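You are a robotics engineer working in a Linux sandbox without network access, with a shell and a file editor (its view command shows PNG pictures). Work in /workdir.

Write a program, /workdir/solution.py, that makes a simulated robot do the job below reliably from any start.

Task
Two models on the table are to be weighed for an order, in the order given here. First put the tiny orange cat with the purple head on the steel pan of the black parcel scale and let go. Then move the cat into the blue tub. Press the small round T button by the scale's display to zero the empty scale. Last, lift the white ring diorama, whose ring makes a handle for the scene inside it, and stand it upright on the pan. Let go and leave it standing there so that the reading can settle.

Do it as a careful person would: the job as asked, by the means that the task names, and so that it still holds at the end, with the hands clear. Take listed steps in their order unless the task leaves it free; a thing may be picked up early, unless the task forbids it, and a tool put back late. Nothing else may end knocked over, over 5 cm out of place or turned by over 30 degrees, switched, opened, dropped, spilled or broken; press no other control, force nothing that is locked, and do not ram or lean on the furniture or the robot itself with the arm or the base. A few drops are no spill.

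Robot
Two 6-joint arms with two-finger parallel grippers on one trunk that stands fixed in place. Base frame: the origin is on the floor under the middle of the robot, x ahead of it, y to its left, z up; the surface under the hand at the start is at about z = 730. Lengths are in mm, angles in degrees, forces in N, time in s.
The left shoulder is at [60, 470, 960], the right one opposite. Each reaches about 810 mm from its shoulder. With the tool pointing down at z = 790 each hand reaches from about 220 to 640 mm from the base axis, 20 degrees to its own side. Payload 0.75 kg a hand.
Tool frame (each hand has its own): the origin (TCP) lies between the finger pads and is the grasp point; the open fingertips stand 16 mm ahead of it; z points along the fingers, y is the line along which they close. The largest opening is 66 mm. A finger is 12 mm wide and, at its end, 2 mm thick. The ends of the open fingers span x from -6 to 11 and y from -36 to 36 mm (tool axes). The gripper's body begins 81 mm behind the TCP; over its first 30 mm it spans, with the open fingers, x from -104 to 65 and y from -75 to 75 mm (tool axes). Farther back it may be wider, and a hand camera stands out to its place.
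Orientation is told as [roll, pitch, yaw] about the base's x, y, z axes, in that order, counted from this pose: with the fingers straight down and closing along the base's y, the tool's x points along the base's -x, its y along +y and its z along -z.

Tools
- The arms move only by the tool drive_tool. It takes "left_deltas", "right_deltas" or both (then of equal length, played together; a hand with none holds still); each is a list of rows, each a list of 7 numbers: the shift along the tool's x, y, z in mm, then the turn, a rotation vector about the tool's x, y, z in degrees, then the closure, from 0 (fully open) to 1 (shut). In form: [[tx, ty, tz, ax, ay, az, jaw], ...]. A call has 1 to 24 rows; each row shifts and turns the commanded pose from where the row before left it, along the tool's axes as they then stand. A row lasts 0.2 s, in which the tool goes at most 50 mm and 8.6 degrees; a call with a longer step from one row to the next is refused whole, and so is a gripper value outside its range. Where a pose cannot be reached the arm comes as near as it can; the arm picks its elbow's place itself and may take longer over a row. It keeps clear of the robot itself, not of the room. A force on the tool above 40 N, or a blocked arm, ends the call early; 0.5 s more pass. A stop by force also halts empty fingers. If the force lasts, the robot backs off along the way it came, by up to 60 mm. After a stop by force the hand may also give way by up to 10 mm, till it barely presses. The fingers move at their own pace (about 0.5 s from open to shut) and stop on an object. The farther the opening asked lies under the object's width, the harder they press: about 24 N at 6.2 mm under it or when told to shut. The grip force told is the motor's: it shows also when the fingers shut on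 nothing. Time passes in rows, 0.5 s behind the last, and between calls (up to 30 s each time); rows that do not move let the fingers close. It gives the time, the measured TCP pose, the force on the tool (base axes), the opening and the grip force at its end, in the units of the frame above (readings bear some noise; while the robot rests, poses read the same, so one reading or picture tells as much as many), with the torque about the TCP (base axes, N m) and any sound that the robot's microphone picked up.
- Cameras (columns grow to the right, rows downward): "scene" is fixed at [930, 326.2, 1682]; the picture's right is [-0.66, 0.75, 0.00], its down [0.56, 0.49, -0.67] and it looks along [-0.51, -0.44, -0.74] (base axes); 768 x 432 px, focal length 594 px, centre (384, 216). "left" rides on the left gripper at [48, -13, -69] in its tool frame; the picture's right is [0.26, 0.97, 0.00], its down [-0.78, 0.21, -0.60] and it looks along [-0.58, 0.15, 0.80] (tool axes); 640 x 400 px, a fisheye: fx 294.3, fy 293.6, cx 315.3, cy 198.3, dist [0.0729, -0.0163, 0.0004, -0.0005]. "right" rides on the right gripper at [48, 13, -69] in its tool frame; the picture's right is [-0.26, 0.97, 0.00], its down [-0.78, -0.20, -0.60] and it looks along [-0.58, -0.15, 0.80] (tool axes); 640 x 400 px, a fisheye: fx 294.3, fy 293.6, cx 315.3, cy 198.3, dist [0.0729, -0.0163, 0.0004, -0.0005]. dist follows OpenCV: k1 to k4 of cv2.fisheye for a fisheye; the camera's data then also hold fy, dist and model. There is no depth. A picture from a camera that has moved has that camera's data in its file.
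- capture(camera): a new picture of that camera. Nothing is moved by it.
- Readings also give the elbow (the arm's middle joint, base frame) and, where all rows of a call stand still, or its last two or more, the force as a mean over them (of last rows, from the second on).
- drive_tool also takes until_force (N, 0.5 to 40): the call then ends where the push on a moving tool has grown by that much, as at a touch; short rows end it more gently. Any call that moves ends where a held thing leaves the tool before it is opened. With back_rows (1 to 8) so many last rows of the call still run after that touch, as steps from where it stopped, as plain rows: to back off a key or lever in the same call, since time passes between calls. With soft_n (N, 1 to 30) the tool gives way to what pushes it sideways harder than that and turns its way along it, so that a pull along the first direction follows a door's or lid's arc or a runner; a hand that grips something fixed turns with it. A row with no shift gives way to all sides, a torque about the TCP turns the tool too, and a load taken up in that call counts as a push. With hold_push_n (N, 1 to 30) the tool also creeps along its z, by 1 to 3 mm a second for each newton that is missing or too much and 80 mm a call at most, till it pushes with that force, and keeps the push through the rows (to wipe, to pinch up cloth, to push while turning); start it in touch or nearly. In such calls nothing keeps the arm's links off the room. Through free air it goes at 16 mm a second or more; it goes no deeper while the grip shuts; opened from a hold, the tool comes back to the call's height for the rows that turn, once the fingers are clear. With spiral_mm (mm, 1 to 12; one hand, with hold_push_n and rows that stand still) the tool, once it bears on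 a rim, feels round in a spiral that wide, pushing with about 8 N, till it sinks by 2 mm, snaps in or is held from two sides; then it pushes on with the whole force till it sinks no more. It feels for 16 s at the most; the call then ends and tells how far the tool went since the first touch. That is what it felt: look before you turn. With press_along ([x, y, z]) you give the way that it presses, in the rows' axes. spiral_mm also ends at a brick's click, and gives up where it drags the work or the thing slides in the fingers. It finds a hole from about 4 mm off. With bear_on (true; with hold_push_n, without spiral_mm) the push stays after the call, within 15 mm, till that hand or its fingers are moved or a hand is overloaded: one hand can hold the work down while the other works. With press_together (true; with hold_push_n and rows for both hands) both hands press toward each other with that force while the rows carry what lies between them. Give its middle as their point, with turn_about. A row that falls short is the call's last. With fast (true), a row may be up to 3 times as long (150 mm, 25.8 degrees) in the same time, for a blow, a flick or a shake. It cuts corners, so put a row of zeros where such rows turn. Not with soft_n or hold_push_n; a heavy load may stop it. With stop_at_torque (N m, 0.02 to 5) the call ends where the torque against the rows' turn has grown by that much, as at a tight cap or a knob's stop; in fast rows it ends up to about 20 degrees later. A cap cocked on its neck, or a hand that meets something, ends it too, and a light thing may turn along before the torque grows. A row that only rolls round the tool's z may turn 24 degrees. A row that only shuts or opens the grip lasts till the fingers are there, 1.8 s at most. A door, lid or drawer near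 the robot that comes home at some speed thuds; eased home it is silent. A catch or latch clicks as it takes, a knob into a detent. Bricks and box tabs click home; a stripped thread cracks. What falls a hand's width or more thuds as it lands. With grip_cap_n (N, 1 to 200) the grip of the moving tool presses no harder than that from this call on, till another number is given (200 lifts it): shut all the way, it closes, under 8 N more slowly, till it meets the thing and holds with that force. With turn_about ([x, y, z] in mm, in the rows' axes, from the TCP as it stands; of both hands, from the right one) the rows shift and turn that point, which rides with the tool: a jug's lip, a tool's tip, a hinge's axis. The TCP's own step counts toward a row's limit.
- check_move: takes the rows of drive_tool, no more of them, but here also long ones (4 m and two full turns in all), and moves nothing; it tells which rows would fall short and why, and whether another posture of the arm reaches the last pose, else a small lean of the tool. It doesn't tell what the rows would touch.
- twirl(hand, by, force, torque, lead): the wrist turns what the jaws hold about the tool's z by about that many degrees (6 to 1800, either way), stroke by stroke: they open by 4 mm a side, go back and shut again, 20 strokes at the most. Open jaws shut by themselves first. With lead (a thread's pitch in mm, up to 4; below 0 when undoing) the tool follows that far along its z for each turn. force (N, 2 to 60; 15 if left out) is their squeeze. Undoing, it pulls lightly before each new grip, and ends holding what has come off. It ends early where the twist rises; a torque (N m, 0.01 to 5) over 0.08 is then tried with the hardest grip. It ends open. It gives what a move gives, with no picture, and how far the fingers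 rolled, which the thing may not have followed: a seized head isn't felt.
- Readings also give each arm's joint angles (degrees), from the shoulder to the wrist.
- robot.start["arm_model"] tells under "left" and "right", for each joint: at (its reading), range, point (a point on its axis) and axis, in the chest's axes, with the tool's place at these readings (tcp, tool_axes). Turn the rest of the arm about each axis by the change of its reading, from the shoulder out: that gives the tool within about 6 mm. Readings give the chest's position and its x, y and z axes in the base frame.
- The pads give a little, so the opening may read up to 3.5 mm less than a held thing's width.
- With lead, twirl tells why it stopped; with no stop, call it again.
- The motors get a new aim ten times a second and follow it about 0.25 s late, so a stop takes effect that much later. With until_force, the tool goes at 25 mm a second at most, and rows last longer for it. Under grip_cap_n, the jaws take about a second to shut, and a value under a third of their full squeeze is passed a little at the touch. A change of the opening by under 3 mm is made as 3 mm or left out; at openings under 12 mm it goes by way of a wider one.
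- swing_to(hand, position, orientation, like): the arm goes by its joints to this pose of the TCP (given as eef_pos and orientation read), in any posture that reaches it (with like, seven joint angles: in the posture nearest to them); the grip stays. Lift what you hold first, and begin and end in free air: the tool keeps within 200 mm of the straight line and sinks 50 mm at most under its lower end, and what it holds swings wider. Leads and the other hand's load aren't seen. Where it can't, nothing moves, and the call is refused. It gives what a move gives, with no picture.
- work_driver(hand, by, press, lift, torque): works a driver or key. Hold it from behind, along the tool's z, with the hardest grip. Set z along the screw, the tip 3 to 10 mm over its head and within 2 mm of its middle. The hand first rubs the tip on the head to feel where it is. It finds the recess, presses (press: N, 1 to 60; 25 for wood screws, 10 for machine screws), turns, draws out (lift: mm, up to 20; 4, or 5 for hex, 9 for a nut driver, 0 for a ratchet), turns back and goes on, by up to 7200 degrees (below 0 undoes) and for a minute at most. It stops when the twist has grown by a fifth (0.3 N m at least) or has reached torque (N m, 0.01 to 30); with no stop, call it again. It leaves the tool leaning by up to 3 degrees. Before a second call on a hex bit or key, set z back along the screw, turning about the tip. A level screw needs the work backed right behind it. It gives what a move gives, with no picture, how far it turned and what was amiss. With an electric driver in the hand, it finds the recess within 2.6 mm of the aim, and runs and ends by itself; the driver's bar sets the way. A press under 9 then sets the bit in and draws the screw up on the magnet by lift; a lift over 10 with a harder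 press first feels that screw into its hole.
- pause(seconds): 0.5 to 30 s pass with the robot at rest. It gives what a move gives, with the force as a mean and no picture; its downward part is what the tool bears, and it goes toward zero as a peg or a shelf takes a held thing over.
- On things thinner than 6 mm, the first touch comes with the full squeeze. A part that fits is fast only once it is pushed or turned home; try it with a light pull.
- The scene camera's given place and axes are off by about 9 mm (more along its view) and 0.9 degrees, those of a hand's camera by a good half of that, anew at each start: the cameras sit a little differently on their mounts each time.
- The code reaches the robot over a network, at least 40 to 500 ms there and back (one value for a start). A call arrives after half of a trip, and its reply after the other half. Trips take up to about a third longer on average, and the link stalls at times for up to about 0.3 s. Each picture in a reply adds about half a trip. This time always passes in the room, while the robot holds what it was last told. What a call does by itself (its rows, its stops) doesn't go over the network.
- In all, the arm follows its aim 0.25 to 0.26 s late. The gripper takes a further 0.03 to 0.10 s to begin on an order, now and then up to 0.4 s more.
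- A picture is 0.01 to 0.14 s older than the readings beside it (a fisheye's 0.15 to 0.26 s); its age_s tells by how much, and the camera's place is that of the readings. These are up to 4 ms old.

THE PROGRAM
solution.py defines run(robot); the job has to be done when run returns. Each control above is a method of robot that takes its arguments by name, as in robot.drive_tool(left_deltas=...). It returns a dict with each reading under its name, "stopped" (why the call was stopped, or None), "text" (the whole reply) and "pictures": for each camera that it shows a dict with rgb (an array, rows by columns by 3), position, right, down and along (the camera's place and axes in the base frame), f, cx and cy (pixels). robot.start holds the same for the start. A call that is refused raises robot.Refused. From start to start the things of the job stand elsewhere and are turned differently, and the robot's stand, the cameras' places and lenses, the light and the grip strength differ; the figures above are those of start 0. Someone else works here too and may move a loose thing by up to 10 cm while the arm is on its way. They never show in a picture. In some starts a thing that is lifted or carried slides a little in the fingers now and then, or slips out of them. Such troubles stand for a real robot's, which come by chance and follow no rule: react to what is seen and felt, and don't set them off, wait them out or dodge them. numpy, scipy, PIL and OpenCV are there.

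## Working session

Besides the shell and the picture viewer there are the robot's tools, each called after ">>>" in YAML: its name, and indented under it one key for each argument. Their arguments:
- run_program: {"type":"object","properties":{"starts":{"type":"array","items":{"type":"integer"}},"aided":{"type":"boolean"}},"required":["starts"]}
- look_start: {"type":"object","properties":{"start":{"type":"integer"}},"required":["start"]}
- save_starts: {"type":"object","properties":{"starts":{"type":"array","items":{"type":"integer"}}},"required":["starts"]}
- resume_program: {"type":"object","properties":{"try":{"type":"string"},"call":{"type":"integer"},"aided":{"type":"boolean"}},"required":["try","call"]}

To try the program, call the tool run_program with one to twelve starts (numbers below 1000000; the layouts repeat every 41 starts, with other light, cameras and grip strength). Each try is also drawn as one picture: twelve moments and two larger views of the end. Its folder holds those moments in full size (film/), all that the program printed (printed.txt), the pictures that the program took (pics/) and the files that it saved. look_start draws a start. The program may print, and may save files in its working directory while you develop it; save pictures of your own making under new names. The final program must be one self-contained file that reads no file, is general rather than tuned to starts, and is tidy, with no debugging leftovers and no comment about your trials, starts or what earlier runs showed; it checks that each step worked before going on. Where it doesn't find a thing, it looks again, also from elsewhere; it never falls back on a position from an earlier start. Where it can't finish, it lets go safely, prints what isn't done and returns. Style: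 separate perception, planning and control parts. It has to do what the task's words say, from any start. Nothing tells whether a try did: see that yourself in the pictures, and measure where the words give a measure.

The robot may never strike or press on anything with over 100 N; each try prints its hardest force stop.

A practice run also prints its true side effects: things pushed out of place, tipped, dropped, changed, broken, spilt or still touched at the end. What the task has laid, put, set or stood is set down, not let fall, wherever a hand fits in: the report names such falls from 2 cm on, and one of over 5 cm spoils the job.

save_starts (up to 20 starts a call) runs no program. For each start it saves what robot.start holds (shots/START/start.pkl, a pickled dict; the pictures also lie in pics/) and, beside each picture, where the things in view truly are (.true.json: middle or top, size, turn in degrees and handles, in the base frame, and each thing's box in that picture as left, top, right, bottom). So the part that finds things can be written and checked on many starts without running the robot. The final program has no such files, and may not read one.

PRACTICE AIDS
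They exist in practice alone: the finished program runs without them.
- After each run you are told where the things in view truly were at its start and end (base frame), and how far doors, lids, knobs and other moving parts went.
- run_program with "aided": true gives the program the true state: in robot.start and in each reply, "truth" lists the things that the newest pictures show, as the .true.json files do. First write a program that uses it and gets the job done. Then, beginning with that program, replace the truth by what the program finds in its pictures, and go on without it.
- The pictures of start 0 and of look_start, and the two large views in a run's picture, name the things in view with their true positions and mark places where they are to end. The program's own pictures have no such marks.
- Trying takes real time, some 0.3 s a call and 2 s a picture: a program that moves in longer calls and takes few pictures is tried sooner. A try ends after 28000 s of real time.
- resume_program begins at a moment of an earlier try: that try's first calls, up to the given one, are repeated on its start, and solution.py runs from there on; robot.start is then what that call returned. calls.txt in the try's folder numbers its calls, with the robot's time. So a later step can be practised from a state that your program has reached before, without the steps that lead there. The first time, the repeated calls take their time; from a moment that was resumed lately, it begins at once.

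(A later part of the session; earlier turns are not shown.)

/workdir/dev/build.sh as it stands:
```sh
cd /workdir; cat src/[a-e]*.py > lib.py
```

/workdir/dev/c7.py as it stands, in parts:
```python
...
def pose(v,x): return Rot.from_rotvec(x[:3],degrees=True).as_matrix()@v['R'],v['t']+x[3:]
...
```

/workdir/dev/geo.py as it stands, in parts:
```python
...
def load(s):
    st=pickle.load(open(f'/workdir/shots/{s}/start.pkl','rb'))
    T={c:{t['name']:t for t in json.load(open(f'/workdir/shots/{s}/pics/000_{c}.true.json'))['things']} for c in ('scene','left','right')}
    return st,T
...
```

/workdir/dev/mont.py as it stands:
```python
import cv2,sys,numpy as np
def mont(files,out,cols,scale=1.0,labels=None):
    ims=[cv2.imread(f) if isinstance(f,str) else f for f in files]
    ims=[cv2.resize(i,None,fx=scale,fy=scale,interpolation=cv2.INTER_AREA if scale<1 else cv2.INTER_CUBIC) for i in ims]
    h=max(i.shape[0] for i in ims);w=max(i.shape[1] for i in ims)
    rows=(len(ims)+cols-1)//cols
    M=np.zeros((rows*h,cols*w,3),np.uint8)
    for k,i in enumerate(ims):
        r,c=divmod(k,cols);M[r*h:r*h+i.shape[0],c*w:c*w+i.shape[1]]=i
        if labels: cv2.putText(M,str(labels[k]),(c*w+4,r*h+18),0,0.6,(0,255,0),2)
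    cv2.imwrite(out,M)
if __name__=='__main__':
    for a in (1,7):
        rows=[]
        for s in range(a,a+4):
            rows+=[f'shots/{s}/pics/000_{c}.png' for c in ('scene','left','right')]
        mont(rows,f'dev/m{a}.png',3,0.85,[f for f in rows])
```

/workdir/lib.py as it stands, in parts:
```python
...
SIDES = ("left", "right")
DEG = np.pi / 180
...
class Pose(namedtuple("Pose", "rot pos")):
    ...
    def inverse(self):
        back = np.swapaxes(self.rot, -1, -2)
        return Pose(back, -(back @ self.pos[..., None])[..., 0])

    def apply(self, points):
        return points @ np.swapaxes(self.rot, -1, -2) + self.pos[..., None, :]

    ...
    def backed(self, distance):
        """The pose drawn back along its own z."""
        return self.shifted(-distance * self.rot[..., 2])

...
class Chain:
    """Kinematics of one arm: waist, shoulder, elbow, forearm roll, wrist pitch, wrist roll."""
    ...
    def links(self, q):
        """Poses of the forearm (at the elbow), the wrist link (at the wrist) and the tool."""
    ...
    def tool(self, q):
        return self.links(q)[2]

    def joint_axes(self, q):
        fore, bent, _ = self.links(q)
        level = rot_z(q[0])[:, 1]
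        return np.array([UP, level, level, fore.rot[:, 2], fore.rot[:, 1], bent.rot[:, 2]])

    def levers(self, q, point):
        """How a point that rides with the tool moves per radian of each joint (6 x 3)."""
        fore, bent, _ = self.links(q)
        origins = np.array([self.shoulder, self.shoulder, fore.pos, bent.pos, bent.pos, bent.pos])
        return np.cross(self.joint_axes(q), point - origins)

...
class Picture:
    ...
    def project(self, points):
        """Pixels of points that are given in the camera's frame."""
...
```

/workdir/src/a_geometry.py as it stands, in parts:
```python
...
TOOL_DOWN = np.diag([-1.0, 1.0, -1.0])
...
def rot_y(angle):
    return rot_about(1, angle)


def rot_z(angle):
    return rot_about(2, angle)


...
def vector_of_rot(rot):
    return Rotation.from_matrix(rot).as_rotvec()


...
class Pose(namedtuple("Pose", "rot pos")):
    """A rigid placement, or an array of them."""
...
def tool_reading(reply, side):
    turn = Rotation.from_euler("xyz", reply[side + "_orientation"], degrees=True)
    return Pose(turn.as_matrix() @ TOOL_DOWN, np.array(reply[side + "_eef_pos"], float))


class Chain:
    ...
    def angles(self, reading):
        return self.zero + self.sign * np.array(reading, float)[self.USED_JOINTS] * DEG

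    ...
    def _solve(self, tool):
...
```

View /workdir/start0/pics/000_scene.png

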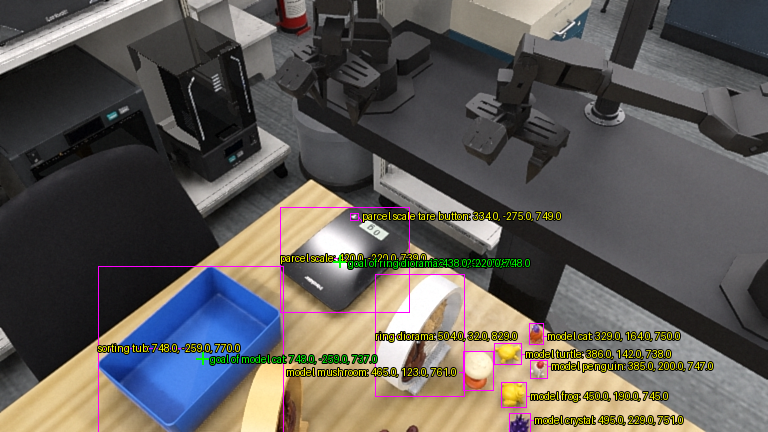

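View /workdir/dev/m1.png

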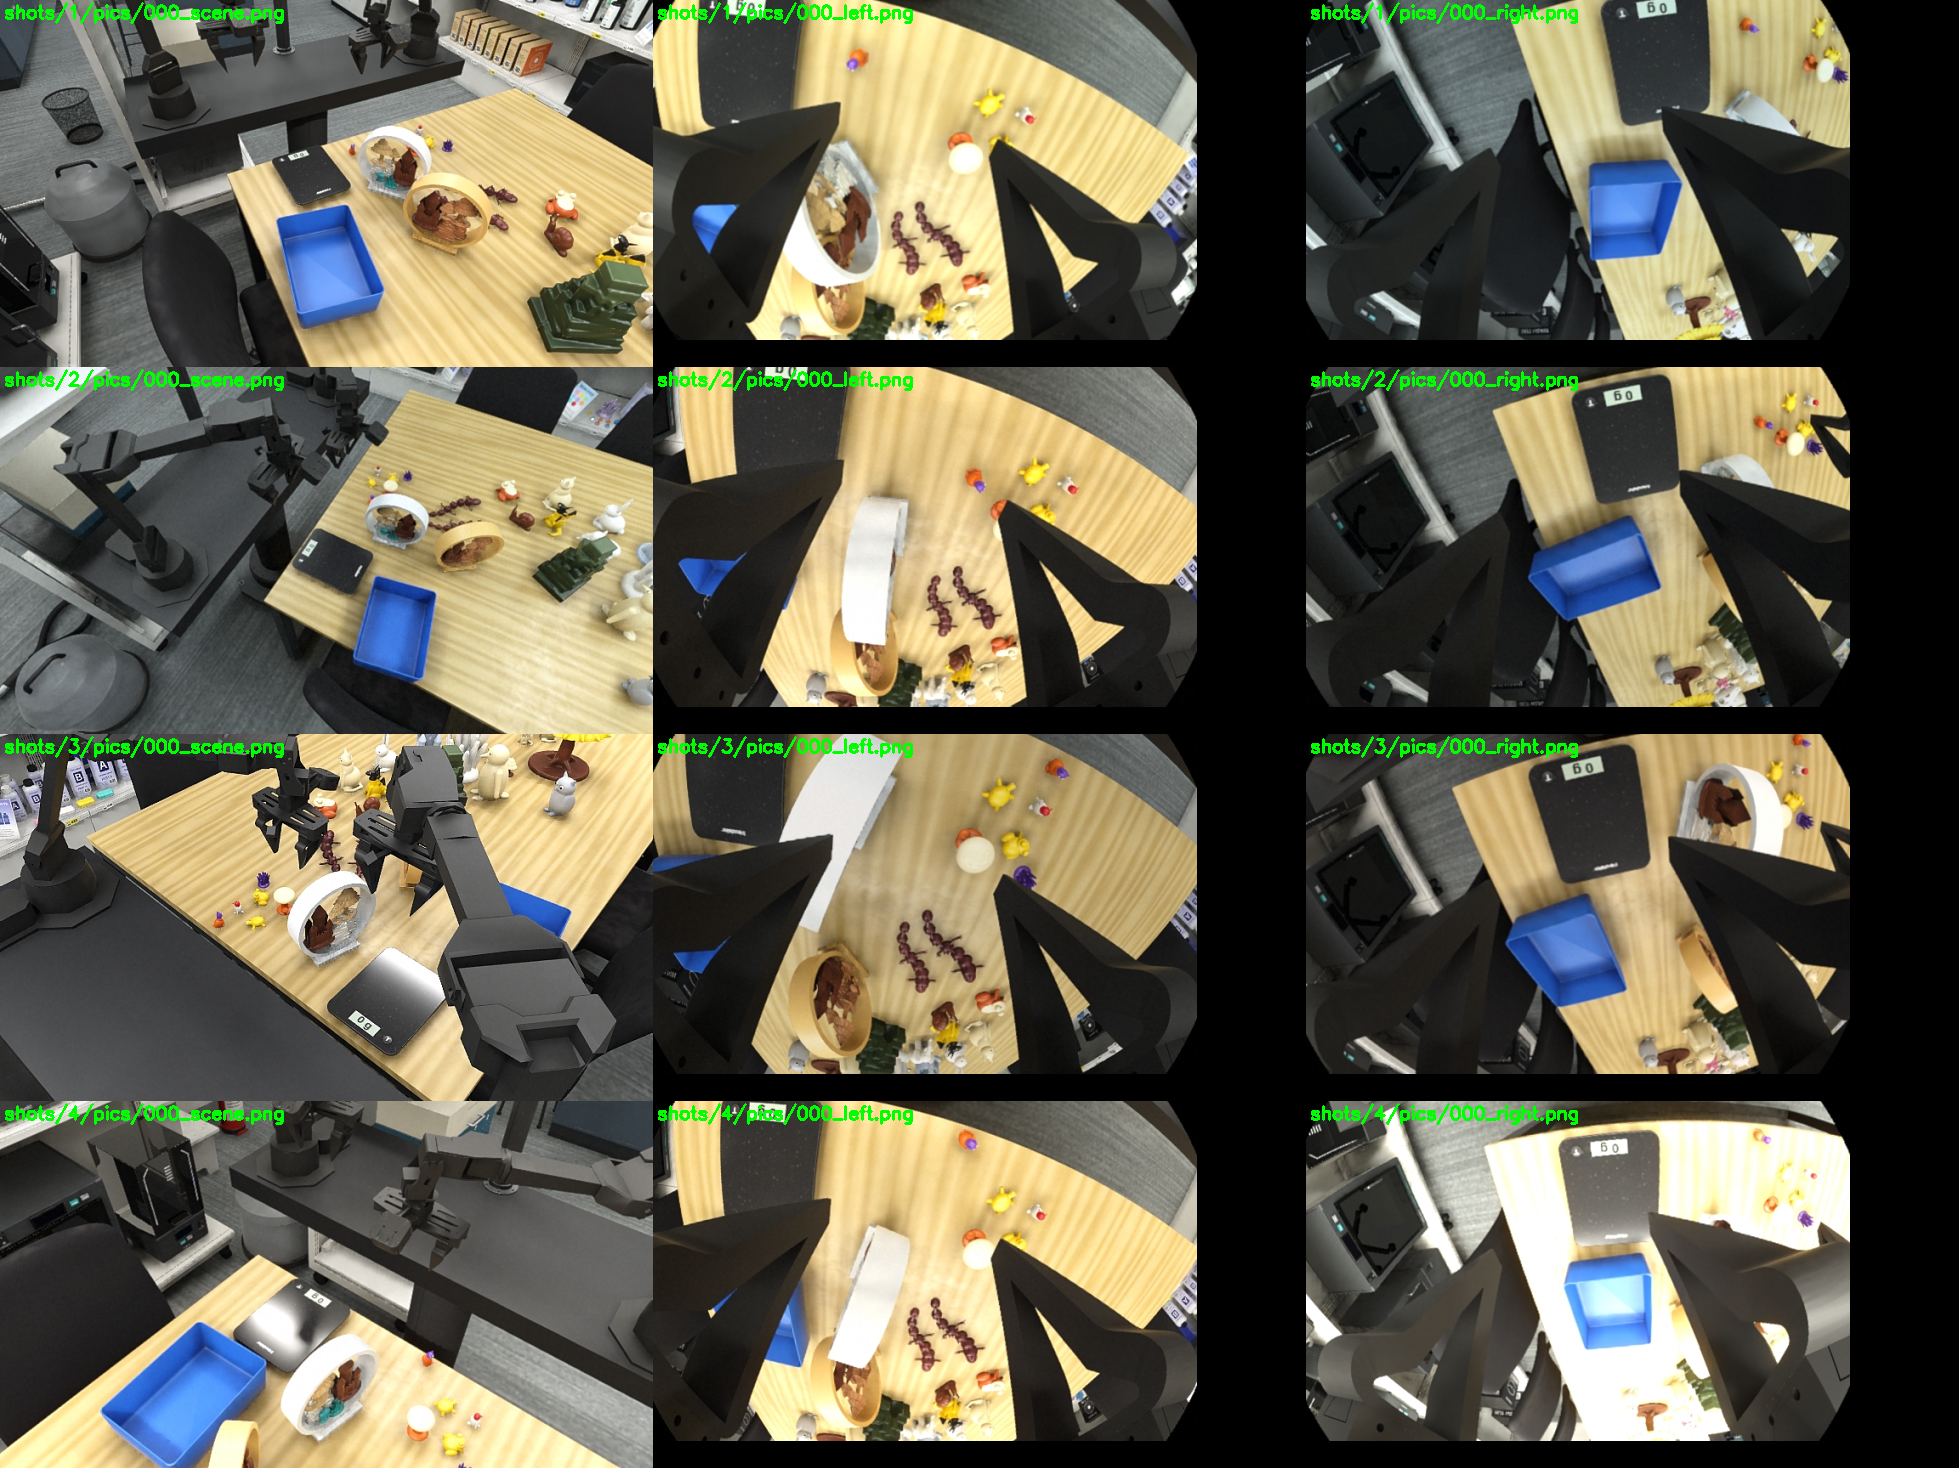

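```bash
cd /workdir && cat > dev/lay.py <<'E'
import pickle,json,numpy as np
L={}
for s in range(41):
    T={}
    for ss in (s,s+41):
        if ss>=60: continue
        for c in ('scene','left','right'):
            for t in json.load(open(f'shots/{ss}/pics/000_{c}.true.json'))['things']:
                if 'centre' not in t: continue
                n=t['name']
                if n in T and np.linalg.norm(np.subtract(T[n]['centre'],t['centre']))>20:
                    n=n+'2'
                    if n in T and np.linalg.norm(np.subtract(T[n]['centre'],t['centre']))>20: n=n+'3'
                T.setdefault(n,t)
    if 'ring diorama2' in T and T['ring diorama2']['centre'][0]<T['ring diorama']['centre'][0]: T['ring diorama'],T['ring diorama2']=T['ring diorama2'],T['ring diorama']
    L[s]=T
    f=lambda n:'%4d %4d %4d'%(*T[n]['centre'][:2],T[n]['yaw'])
    print('%2d'%s,'sc',f('parcel scale')[:9],'cat',f('model cat'),'ring',f('ring diorama'),'tub',f('sorting tub'))
pickle.dump(L,open('dev/L.pkl','wb'))
R={}
for s,T in L.items():
    for n,t in T.items():
        R.setdefault(n,[]).append((*(np.subtract(t['centre'],T['parcel scale']['centre'])[:2]),t.get('yaw',0),*t.get('size',[0,0,0])))
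for n,v in R.items():
    v=np.array(v)
    if np.median(v[:,0])<520: print(n,len(v),np.median(v,0),v[:,:2].std(0).round())
E
python dev/lay.py
cat > dev/c13.py <<'E'
import sys,pickle,glob;sys.path[:0]=['dev','.']
import numpy as np,cv2
from mont import mont
ims=[]
for d in ('runs/005_start9','runs/005_start23'):
    st,pics,_=pickle.load(open(d+'/log.pkl','rb'))
    for c,tag,r,p,T in pics:
        if tag=='cat':
            t=[t for t in T if t['name']=='model cat']
            if not t: continue
            b=t[0]['box'];cx,cy=(b[0]+b[2])/2,(b[1]+b[3])/2
            ims.append(cv2.resize(cv2.getRectSubPix(np.ascontiguousarray(p['rgb'][...,::-1]),(110,110),(cx,cy)),(330,330),interpolation=cv2.INTER_CUBIC))
mont(ims,'dev/a.png',5)
E
python dev/c13.py
```

```text
 0 sc  420 -220 cat  329  164   49 ring  504   32    4 tub  748 -259  -85
 1 sc  420 -170 cat  378   -3   83 ring  566   12   39 tub  736 -272   79
 2 sc  420 -170 cat  423  107 -165 ring  547    4    8 tub  680 -291   11
 3 sc  370 -170 cat  276  252   88 ring  398   12  164 tub  644 -279   98
 4 sc  420 -170 cat  317  109  155 ring  538   26  169 tub  691 -187   94
 5 sc  420 -170 cat  386  105 -159 ring  515   72   11 tub  701 -238   28
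 6 sc  420 -170 cat  344   43 -176 ring  482   44  -11 tub  758 -293   90
 7 sc  420 -170 cat  325  127  139 ring  432   -5 -174 tub  711 -217  -88
 8 sc  370 -170 cat  276   14   74 ring  441   44  -22 tub  660 -246 -180
 9 sc  370 -170 cat  277  216 -157 ring  435   54 -171 tub  675 -238  -20
10 sc  420 -270 cat  309  108    6 ring  519  -58 -151 tub  764 -348   29
11 sc  420 -170 cat  343  131  -30 ring  400   37   -5 tub  768 -272 -109
12 sc  370 -170 cat  282   12  108 ring  492    2  173 tub  681 -281   93
13 sc  420 -170 cat  333    2 -144 ring  507   39  -40 tub  754 -260  -74
14 sc  370 -170 cat  426   91  -75 ring  395  -32  179 tub  588 -261   -2
15 sc  370 -220 cat  276   57   82 ring  454  -22  -76 tub  683 -310  134
16 sc  420 -170 cat  429  113   98 ring  514   11 -179 tub  677 -242 -179
17 sc  420 -220 cat  324  109   -8 ring  395  -32  -36 tub  769 -293  159
18 sc  370 -170 cat  271  160 -113 ring  358   15 -159 tub  619 -242    7
19 sc  420 -170 cat  359   75   35 ring  538   45 -142 tub  752 -291 -118
20 sc  370 -220 cat  270    2  101 ring  489  -36 -141 tub  731 -304 -136
21 sc  370 -220 cat  320   82 -126 ring  508   35   -7 tub  650 -301  -92
22 sc  420 -220 cat  319  135 -118 ring  492  -34  -43 tub  736 -299   38
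23 sc  420 -170 cat  314  153 -146 ring  572   68  108 tub  684 -208  175
24 sc  420 -170 cat  435  114   77 ring  511   23   -9 tub  734 -226  -42
25 sc  420 -170 cat  327   39 -109 ring  507   15   22 tub  705 -230   54
26 sc  370 -170 cat  274  179  -83 ring  510   21  171 tub  733 -249  135
27 sc  420 -170 cat  411   94 -177 ring  535    4 -169 tub  708 -244  121
28 sc  420 -170 cat  326  154 -175 ring  560   22  -34 tub  676 -191  -93
29 sc  420 -170 cat  397   51  -45 ring  554   41  156 tub  717 -256  124
30 sc  420 -170 cat  324  115  143 ring  375  -16    2 tub  754 -253 -146
31 sc  420 -170 cat  317  222  134 ring  426   35  151 tub  746 -265 -155
32 sc  470 -220 cat  371  160  152 ring  481  -38  173 tub  745 -259  -64
33 sc  420 -170 cat  332  221    4 ring  480   16   32 tub  771 -283  154
34 sc  420 -170 cat  317   98 -161 ring  543    4 -177 tub  689 -218  -95
35 sc  370 -170 cat  279  262  -14 ring  396  -21   -1 tub  676 -229    1
36 sc  370 -170 cat  341   83  -43 ring  417  -39    1 tub  718 -214  104
37 sc  370 -170 cat  261  143  -95 ring  431    6   25 tub  650 -224   16
38 sc  420 -170 cat  354  105   32 ring  549   62  158 tub  746 -306  -99
39 sc  420 -170 cat  332   67 -149 ring  461    6  -17 tub  710 -263  -45
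40 sc  370 -220 cat  279  151  -80 ring  465  -19  163 tub  716 -324  145
model cat 41 [-91. 284. -30.  24.  24.  40.] [40. 69.]
sorting tub 41 [306. -79.   7. 180. 250.  80.] [35. 28.]
parcel scale tare button 41 [-86. -55.   0.   0.   0.   0.] [0. 0.]
ring diorama 41 [ 87. 188.  -1. 190.  64. 198.] [52. 28.]
parcel scale 41 [  0.   0. -90. 170. 220.  18.] [0. 0.]
model turtle 41 [ -34.  362. -121.   37.   43.   16.] [0. 0.]
model mushroom 41 [  45.  343. -105.   51.   50.   61.] [0. 0.]
model penguin 41 [ -35.  420. -144.   28.   25.   34.] [0. 0.]
model frog 41 [  30.  410. -142.   43.   39.   30.] [0. 0.]
model crystal 40 [  75.  449. -139.   34.   31.   42.] [0. 0.]
first jointed lizard sixth link 34 [190. 322.   0.   0.   0.   0.] [0. 0.]
first jointed lizard fifth link 32 [218. 334.   0.   0.   0.   0.] [0. 0.]
second jointed lizard sixth link 31 [225. 290.   0.   0.   0.   0.] [0. 0.]
first jointed lizard fourth link 30 [240. 353.   0.   0.   0.   0.] [0. 0.]
second jointed lizard fifth link 26 [252. 291.   0.   0.   0.   0.] [0. 0.]
second jointed lizard fourth link 1 [278. 301.   0.   0.   0.   0.] [0. 0.]
first jointed lizard third link 2 [254. 378.   0.   0.   0.   0.] [0. 0.]Traceback (most recent call last):
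  File "/workdir/dev/c13.py", line 11, in <module>
    b=t[0]['box'];cx,cy=(b[0]+b[2])/2,(b[1]+b[3])/2
      ~~~~^^^^^^^
KeyError: 'box'
```

View /workdir/dev/a.png

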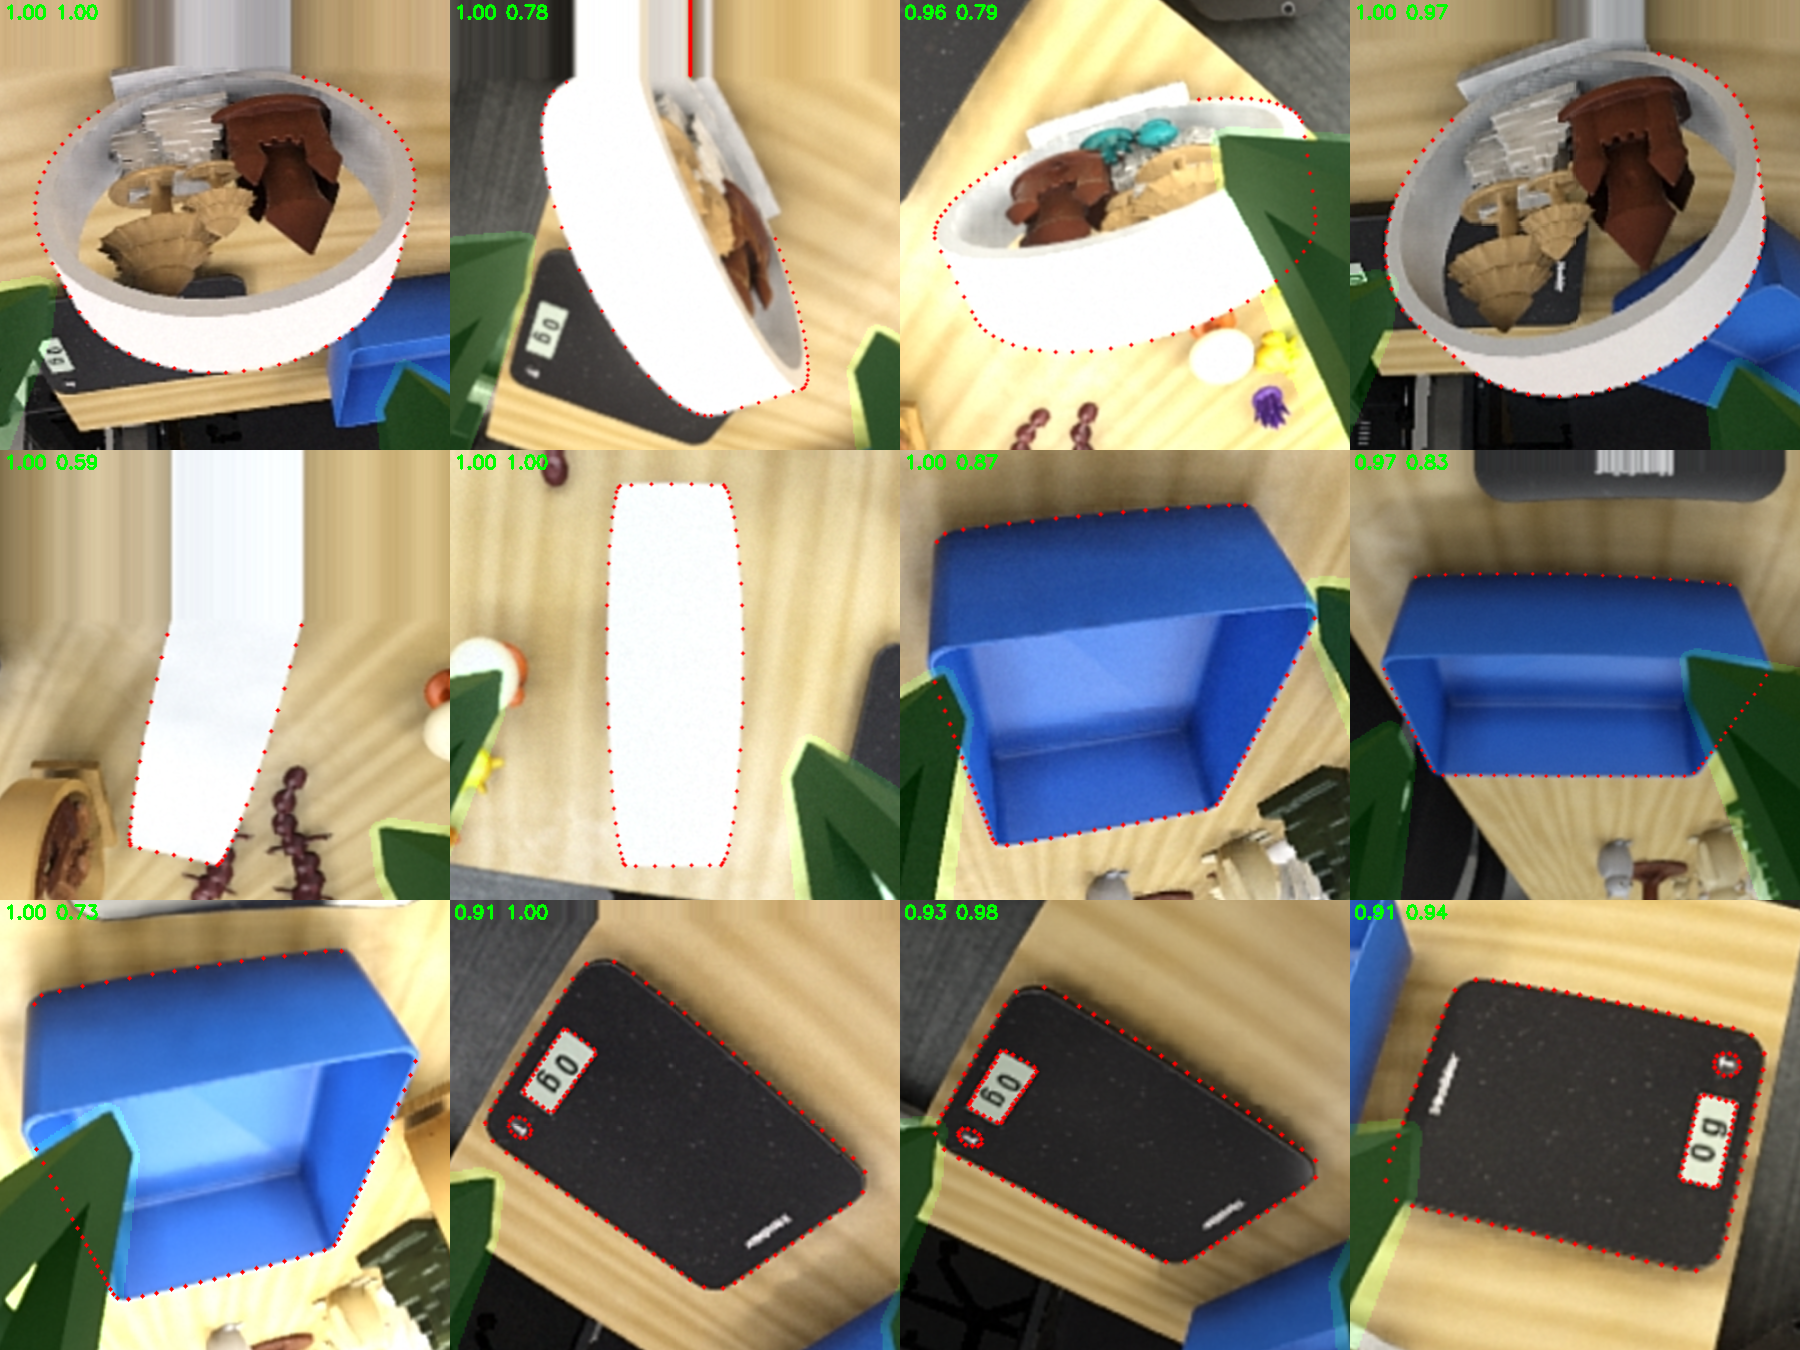

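```bash
cd /workdir && bash dev/build.sh && cat > dev/c13.py <<'E'
import sys,pickle,glob;sys.path[:0]=['dev','.']
import numpy as np,cv2
from lib import *
from mont import mont
ims=[]
for r in pickle.load(open('dev/sight.pkl','rb')):
    for tag,p in r['pics']:
        if tag=='cat':
            u=p.project(p.read_pose.inverse().apply(np.array([r['cat']['centre']])))[0]
            ims.append(cv2.resize(cv2.getRectSubPix(np.ascontiguousarray(p.rgb[...,::-1]),(130,130),tuple(map(float,u))),(300,300),interpolation=cv2.INTER_CUBIC))
mont(ims,'dev/a.png',5)
E
python dev/c13.py
```

```text
(no output)
```

View /workdir/dev/a.png

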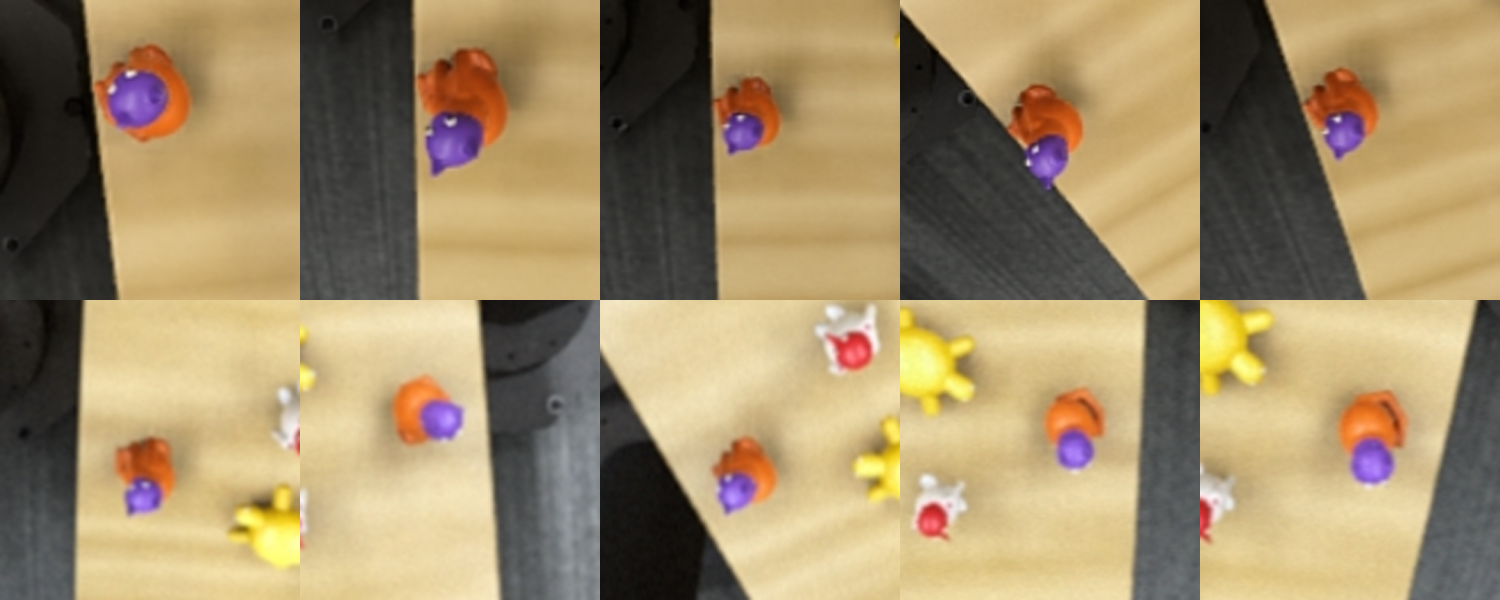

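```bash
cd /workdir && cat > dev/c14.py <<'E'
import sys,pickle,glob;sys.path[:0]=['dev','.']
from lib import *
np.set_printoptions(precision=2,suppress=True,linewidth=200)
import matplotlib
E
python -c "import matplotlib" 2>&1; cat > dev/c14.py <<'E'
import sys,pickle,glob;sys.path[:0]=['dev','.']
from lib import *
np.set_printoptions(precision=2,suppress=True,linewidth=200)
A=[]
for d in sorted(glob.glob('runs/005_*')):
    st,pics,logs=pickle.load(open(d+'/log.pkl','rb'))
    for h in SIDES:
        ch=Chain(st['arm_model'][h],np.array(st['chest position']));rows=[]
        for q0,q,qm,F,Tq,mf in logs[h]:
            t=ch.tool(qm);tau=ch.levers(qm,t.pos)@np.array(mf if mf else F)/1000+ch.joint_axes(qm)@np.array(Tq)
            fo,be,_=ch.links(qm)
            g=-ch.levers(qm,t.backed(110).pos)[:,2]/1000
            rows.append((q-q0,qm-q,tau,g,qm))
        dq,e,tau,g,qm=map(np.array,zip(*rows));A.append((dq,e,tau,g,qm))
        kp=(tau*e).sum(0)/(e*e).sum(0)
        s=d[-7:]+h[0]+' kp '+str(kp.round(0))
        for j in range(6):
            s+=' |'
            for sg in(-1,1):
                m=dq[:,j]*sg>4*DEG
                s+=' %.2f'%(np.median(e[m,j])/DEG) if m.any() else ' nan'
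        print(s)
dq,e,tau,g,qm=[np.vstack(x) for x in zip(*A)]
for j in range(6):
    print('joint',j,'tau~e',np.polyfit(e[:,j],tau[:,j],1),np.std(tau[:,j]-np.polyval(np.polyfit(e[:,j],tau[:,j],1),e[:,j])).round(3))
    for sg in(-1,1):
        m=dq[:,j]*sg>4*DEG
        c=np.polyfit(g[m,j],e[m,j]/DEG,1) if j else [0,np.mean(e[m,j]/DEG)]
        print('   ',sg,m.sum(),'mean %.2f std %.2f'%(e[m,j].mean()/DEG,e[m,j].std()/DEG),'vs lever',np.array(c),'res %.2f'%np.std(e[m,j]/DEG-np.polyval(c,g[m,j])),'pct',np.percentile(e[m,j]/DEG,[5,25,50,75,95]))
E
python dev/c14.py
```

```text
Traceback (most recent call last):
  File "<string>", line 1, in <module>
    import matplotlib
ModuleNotFoundError: No module named 'matplotlib'
_start0l kp [  15.  -26.  213.   -1. -280.   -0.] | 0.14 0.11 | 1.23 -0.77 | 1.07 -0.14 | -0.15 -0.56 | 0.15 -0.35 | 0.46 0.06
_start0r kp [101.  36. 416.  17. -86.   2.] | 0.06 -0.24 | 1.00 -0.60 | 0.48 -0.40 | 0.09 -0.00 | 0.37 -0.18 | 0.06 -0.20
start17l kp [ -8.   8. 116.  -1. -22.   1.] | 0.17 -0.07 | 1.32 -0.87 | 0.51 -0.02 | 0.39 -0.10 | 0.31 -0.18 | 0.19 -0.20
start17r kp [   5.   40.  424.   -6. -269.    7.] | 0.08 0.01 | 1.32 -0.16 | 0.18 -0.43 | -0.22 -0.28 | 0.19 -0.14 | 0.26 -0.25
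start23l kp [  10.   63.  279.   -2. -107.   -1.] | 0.26 -0.08 | 0.79 -0.91 | 0.87 -0.26 | -0.10 -0.25 | 0.12 -0.16 | 0.19 0.11
start23r kp [-26.   4. 115.  16.  -1.   6.] | 0.15 -0.08 | 0.82 -0.41 | 0.44 -0.28 | 0.18 0.13 | 0.41 0.07 | 0.16 -0.26
start25l kp [   3.  -17.  285.   -2. -194.   -1.] | 0.25 0.19 | 1.26 -0.78 | 0.73 -0.03 | -0.21 -0.31 | 0.09 -0.44 | 0.45 -0.18
start25r kp [ 60.  -5. 279. -20.  38.   6.] | 0.13 -0.12 | 1.24 -0.33 | 0.26 -0.50 | 0.11 0.05 | 0.32 -0.05 | 0.06 -0.24
_start4l kp [ 10.  25. 163.  -2.  28.  -0.] | 0.08 0.04 | 0.91 -0.62 | 0.71 -0.07 | -0.12 -0.53 | -0.05 -0.13 | 0.03 0.23
_start4r kp [  0.   4. 513.  -6.  43.   7.] | -0.06 -0.24 | 1.35 -0.45 | 0.40 -0.43 | 0.16 0.15 | 0.42 0.03 | 0.18 -0.32
_start9l kp [  -8.   17.  245.   -2. -104.    2.] | 0.15 -0.07 | 0.74 -0.76 | 0.67 -0.04 | 0.10 -0.22 | 0.03 -0.17 | 0.25 -0.12
_start9r kp [ 95.  35. 183.  15.  42.   1.] | 0.08 -0.17 | 1.38 -0.36 | 0.14 -0.41 | 0.27 0.08 | 0.36 -0.21 | 0.22 -0.15
joint 0 tau~e [17.42 -0.05] 0.774
    -1 67 mean 0.11 std 0.16 vs lever [0.   0.11] res 0.16 pct [-0.18  0.04  0.11  0.2   0.37]
    1 62 mean -0.05 std 0.25 vs lever [ 0.   -0.05] res 0.25 pct [-0.33 -0.2  -0.09  0.03  0.57]
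joint 1 tau~e [12.59  0.25] 2.026
    -1 73 mean 1.13 std 0.39 vs lever [ 3.26 -0.09] res 0.27 pct [0.48 0.85 1.14 1.41 1.74]
    1 77 mean -0.59 std 0.34 vs lever [ 1.06 -1.09] res 0.33 pct [-1.08 -0.86 -0.6  -0.36 -0.08]
joint 2 tau~e [230.11   0.05] 3.602
    -1 81 mean 0.46 std 0.50 vs lever [ 3.33 -0.57] res 0.49 pct [-0.31  0.19  0.45  0.79  1.15]
    1 81 mean -0.24 std 0.31 vs lever [ 1.83 -0.77] res 0.31 pct [-0.65 -0.46 -0.28 -0.05  0.3 ]
joint 3 tau~e [-1.07  0.01] 0.25
    -1 65 mean 0.04 std 0.30 vs lever [-5.59  0.12] res 0.28 pct [-0.53 -0.21  0.1   0.21  0.52]
    1 72 mean -0.22 std 0.47 vs lever [-5.49 -0.27] res 0.45 pct [-1.35 -0.35 -0.16  0.08  0.34]
joint 4 tau~e [-55.35   0.37] 2.871
    -1 80 mean 0.22 std 0.25 vs lever [-0.86  0.23] res 0.25 pct [-0.16  0.05  0.19  0.4   0.62]
    1 72 mean -0.16 std 0.24 vs lever [-2.63 -0.12] res 0.23 pct [-0.52 -0.3  -0.14 -0.    0.23]
joint 5 tau~e [ 1.18 -0.01] 0.055
    -1 84 mean 0.25 std 0.42 vs lever [1.18e+15 2.46e-01] res 0.42 pct [-0.23  0.03  0.2   0.33  1.24]
    1 85 mean -0.13 std 0.35 vs lever [ 6.47e+14 -1.26e-01] res 0.35 pct [-0.6  -0.32 -0.2  -0.07  0.63]
```

```bash
cd /workdir && cat > dev/exp1.py <<'E'
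import pickle
np.set_printoptions(precision=2,suppress=True,linewidth=200)
def tp(p,az,tilt,roll=0): return Pose(rot_z(az*DEG)@rot_y(-tilt*DEG)@TOOL_DOWN@rot_z(roll*DEG),np.array(p,float))
def run(robot):
    h='left';st=robot.start;ch=Chain(st['arm_model'][h],np.array(st['chest position']))
    S=dict(cmd=tool_reading(st,h));S['q']=ch._solve(S['cmd']);LOG=[]
    def show(tag,r):
        qm=ch.angles(r[h+'_joint angles']);t=tool_reading(r,h);LOG.append((tag,S['q'],qm,{k:v for k,v in r.items() if k not in('pictures','truth')}))
        print(tag,'t',r['time_s'],'e',(qm-S['q'])/DEG,'d',t.pos-S['cmd'].pos,'z',t.pos[2],'F',r.get(h+'_mean force',r[h+'_wrist_force']),r['stopped'] or '')
        return r
    def go(tag,pose,jaw=1,step=25,still=0,**kw):
        q=ch._solve(pose);q0=S['q'];n=int(max(1,np.ceil(np.linalg.norm(pose.pos-S['cmd'].pos)/step),np.ceil(abs(q-q0).max()/(5*DEG))));rows=[]
        for u in np.linspace(0,1,n+1)[1:]:
            p=ch.tool(q0+u*(q-q0));r=S['cmd'].inverse()@p;rows.append([*map(float,r.pos),*map(float,vector_of_rot(r.rot)/DEG),jaw]);S['cmd']=p
        rows+=[[0]*6+[jaw]]*still;S['q']=q
        for i in range(0,len(rows),24): r=robot.drive_tool(left_deltas=rows[i:i+24],**kw)
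        return show(tag,r)
    def wait(ts):
        for t in ts: show('  wait',robot.pause(seconds=t))
    P=lambda z,x=480:tp([x,420,z],0,0)
    go('go',P(950));go('down',P(850));wait([.5,1,3]);go('up',P(900));wait([.5,1,3])
    for z in(897,894,891,888,885,880,875,870): go('small',P(z))
    go('slow down',P(800),step=8);wait([.5,1])
    for z in(780,760,750,740,730,720,710,700,690): go('press%d'%z,P(z),step=5,still=3)
    wait([2]);go('back',P(800),still=2)
    r=go('until',P(700),step=10,until_force=12);print(r['text']);wait([1])
    r=robot.drive_tool(left_deltas=[[0,0,-25,0,0,0,1]]*2+[[0]*6+[1]]*2);show('up50',r)
    r=robot.swing_to(hand=h,position=[480,420,800],orientation=[0,0,0]);S['cmd']=P(800);S['q']=ch._solve(S['cmd']);show('swing',r);print(r['text']);wait([1])
    go('up',P(850),still=2);go('near',P(745),step=10,still=2)
    r=robot.drive_tool(left_deltas=[[0]*6+[1]]*10,hold_push_n=20);show('hold',r);print(r['text']);wait([1])
    r=robot.drive_tool(left_deltas=[[0,0,-25,0,0,0,1]]*3+[[0]*6+[1]]*2);show('up75',r)
    pickle.dump((st['arm_model'],LOG),open('log.pkl','wb'))
E
cat src/a_geometry.py dev/exp1.py > solution.py
```

```text
(no output)
```

>>> run_program:
  starts: [0]
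  aided: true

```text
start 0: the program ran to its end; ended at 78 s after 41 calls; force stops 2, the hardest at 50 N; side effects: none; picture: runs/006_start0/film.png
truly, at the start (base frame, mm): model cat middle [329.0, 164.0, 750.0], turned 49.0 degrees; parcel scale pan top [438.0, -220.0, 748.0], turned -90.0 degrees; sorting tub middle [748.0, -259.0, 770.0], turned -85.0 degrees; parcel scale tare button middle [334.0, -275.0, 749.0], slid to -0.0 (shut 0.0, open 2.0); ring diorama middle [504.0, 32.0, 829.0], turned 4.0 degrees; parcel scale middle [420.0, -220.0, 739.0], turned -90.0 degrees; model turtle middle [386.0, 142.0, 738.0], turned -121.0 degrees; model mushroom middle [465.0, 123.0, 761.0], turned -105.0 degrees; model penguin middle [385.0, 200.0, 747.0], turned -144.0 degrees; model frog middle [450.0, 190.0, 745.0], turned -142.0 degrees; model crystal middle [495.0, 229.0, 751.0], turned -139.0 degrees
truly, at the end (base frame, mm): model cat middle [329.0, 164.0, 750.0], turned 49.0 degrees; parcel scale pan top [438.0, -220.0, 748.0], turned -90.0 degrees; sorting tub middle [748.0, -259.0, 770.0], turned -85.0 degrees; parcel scale tare button middle [334.0, -275.0, 749.0], slid to -0.0 (shut 0.0, open 2.0); ring diorama middle [504.0, 32.0, 829.0], turned 4.0 degrees; model crystal middle [495.0, 229.0, 751.0], turned -139.0 degrees; model frog middle [450.0, 190.0, 745.0], turned -142.0 degrees; model penguin middle [385.0, 200.0, 747.0], turned -144.0 degrees; model turtle middle [386.0, 142.0, 738.0], turned -121.0 degrees; model mushroom middle [465.0, 123.0, 761.0], turned -105.0 degrees; first jointed lizard first link middle [706.0, 208.0, 738.0], turned to 14.0 degrees (shut -30.0, open 30.0); parcel scale middle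 [420.0, -220.0, 739.0], turned -90.0 degrees; first jointed lizard second link middle [687.0, 185.0, 738.0], turned to 18.0 degrees (shut -30.0, open 30.0); jointed lizard middle [743.0, 232.0, 741.0], turned -152.0 degrees; first jointed lizard third link middle [674.0, 158.0, 737.0], turned to 8.0 degrees (shut -30.0, open 30.0); first jointed lizard fourth link middle [660.0, 133.0, 736.0], turned to -16.0 degrees (shut -30.0, open 30.0)
truly, parts that move: parcel scale tare button slides from 0 (shut) to 2 (open) mm: -0 at the start, -0 to -0 on the way, -0 at the end; first jointed lizard first link turns from -30 (shut) to 30 (open) degrees: 14 at the start, 14 to 14 on the way, 14 at the end; first jointed lizard second link turns from -30 (shut) to 30 (open) degrees: 18 at the start, 18 to 18 on the way, 18 at the end; first jointed lizard third link turns from -30 (shut) to 30 (open) degrees: 8 at the start, 8 to 8 on the way, 8 at the end; first jointed lizard fourth link turns from -30 (shut) to 30 (open) degrees: -16 at the start, -16 to -16 on the way, -16 at the end
.31  0.83] d [ 5.3 -3.9 52.2] z 752.2 F [3.42, 0.24, 5.52] 
up50 t 64.1 e [ -0.03 -11.64   0.8   -1.26  11.71   0.83] d [-2.6 -3.  83.9] z 783.9 F [5.31, -1.43, -8.32] 
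swing t 65.1 e [ 0.07  2.05  0.17  0.04 -0.55 -0.07] d [ -5.4   0.9 -15.8] z 784.2 F [11.7, -1.3, -8.3] 
time_s: 65.1
left_eef_pos: [474.6, 420.9, 784.2]
left_orientation: [0.2, 1.7, 0.1]
left_wrist_force: [11.7, -1.3, -8.3]
left_ft_torque: [-0.12, -0.41, 0.0]
left_grip_width: 0.0
left_grasp_force: 0.1
left_joint angles: [6.7, 30.5, 0.0, 102.4, 0.0, 48.8, 6.8]
left_elbow: [262.1, 446.0, 1187.9]
right_eef_pos: [370.3, -255.7, 1059.5]
right_orientation: [-0.4, 0.5, 0.0]
right_wrist_force: [-3.6, -1.8, -3.5]
right_ft_torque: [0.09, -0.26, -0.01]
right_grip_width: 65.9
right_grasp_force: 0.1
right_joint angles: [34.6, 3.9, 0.0, 85.4, 0.0, 91.5, 34.6]
right_elbow: [125.1, -425.1, 1255.0]
chest position: [0.0, -0.0, 960.1]
chest axes: [[1.0, 0.0, 0.0], [0.0, 1.0, 0.0], [0.0, 0.0, 1.0]]
stops so far: 2, the hardest at 50 N
  wait t 66.8 e [ 0.07  2.05  0.17  0.14 -0.55 -0.07] d [ -5.4   1.  -15.8] z 784.2 F [11.76, -0.69, -7.76] 
up t 68.4 e [-0.13  2.27  0.7   0.14 -0.49 -0.27] d [ -7.6   0.3 -19.7] z 830.3 F [-0.34, 0.71, -8.53] 
near t 71.8 e [-0.03  0.02 -0.35  0.14  0.71 -0.27] d [-0.5 -0.1  0.8] z 745.8 F [2.07, 0.02, 9.45] 
hold t 74.6 e [-0.03  0.12 -0.25  0.14  0.41 -0.27] d [-0.2  0.1  0.4] z 745.4 F [-6.44, 1.15, 24.25] 
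time_s: 74.6
left_eef_pos: [479.8, 420.1, 745.4]
left_orientation: [0.1, 0.3, 0.1]
left_wrist_force: [-7.4, 1.4, 23.8]
left_mean force: [-6.44, 1.15, 24.25]
left_ft_torque: [0.06, 0.04, -0.1]
left_grip_width: 0.0
left_grasp_force: 0.0
left_joint angles: [6.8, 35.8, 0.0, 102.4, -0.1, 42.1, 7.0]
left_elbow: [282.2, 442.7, 1169.1]
right_eef_pos: [370.3, -255.7, 1059.5]
right_orientation: [-0.4, 0.5, 0.0]
right_wrist_force: [-2.6, -1.8, -3.7]
right_mean force: [-2.78, -1.64, -2.6]
right_ft_torque: [0.08, -0.28, -0.01]
right_grip_width: 65.9
right_grasp_force: 0.1
right_joint angles: [34.6, 3.9, 0.0, 85.4, 0.0, 91.5, 34.6]
right_elbow: [125.1, -425.1, 1255.0]
left joints allow a turn about the tool's z of: [180.0, -170.0]
chest position: [-0.6, -0.3, 959.9]
chest axes: [[1.0, 0.0, 0.0007], [0.0, 1.0, 0.0004], [-0.0007, -0.0004, 1.0]]
stops so far: 2, the hardest at 50 N
  wait t 76.4 e [-0.03  0.12 -0.25  0.14  0.41 -0.27] d [-0.2  0.1  0.4] z 745.4 F [-6.73, 1.21, 23.69] 
up75 t 78.2 e [-0.03 -6.68 -0.45  0.14  9.91 -0.27] d [-9.6  1.  51.5] z 796.5 F [-0.32, 0.16, -8.39]
```

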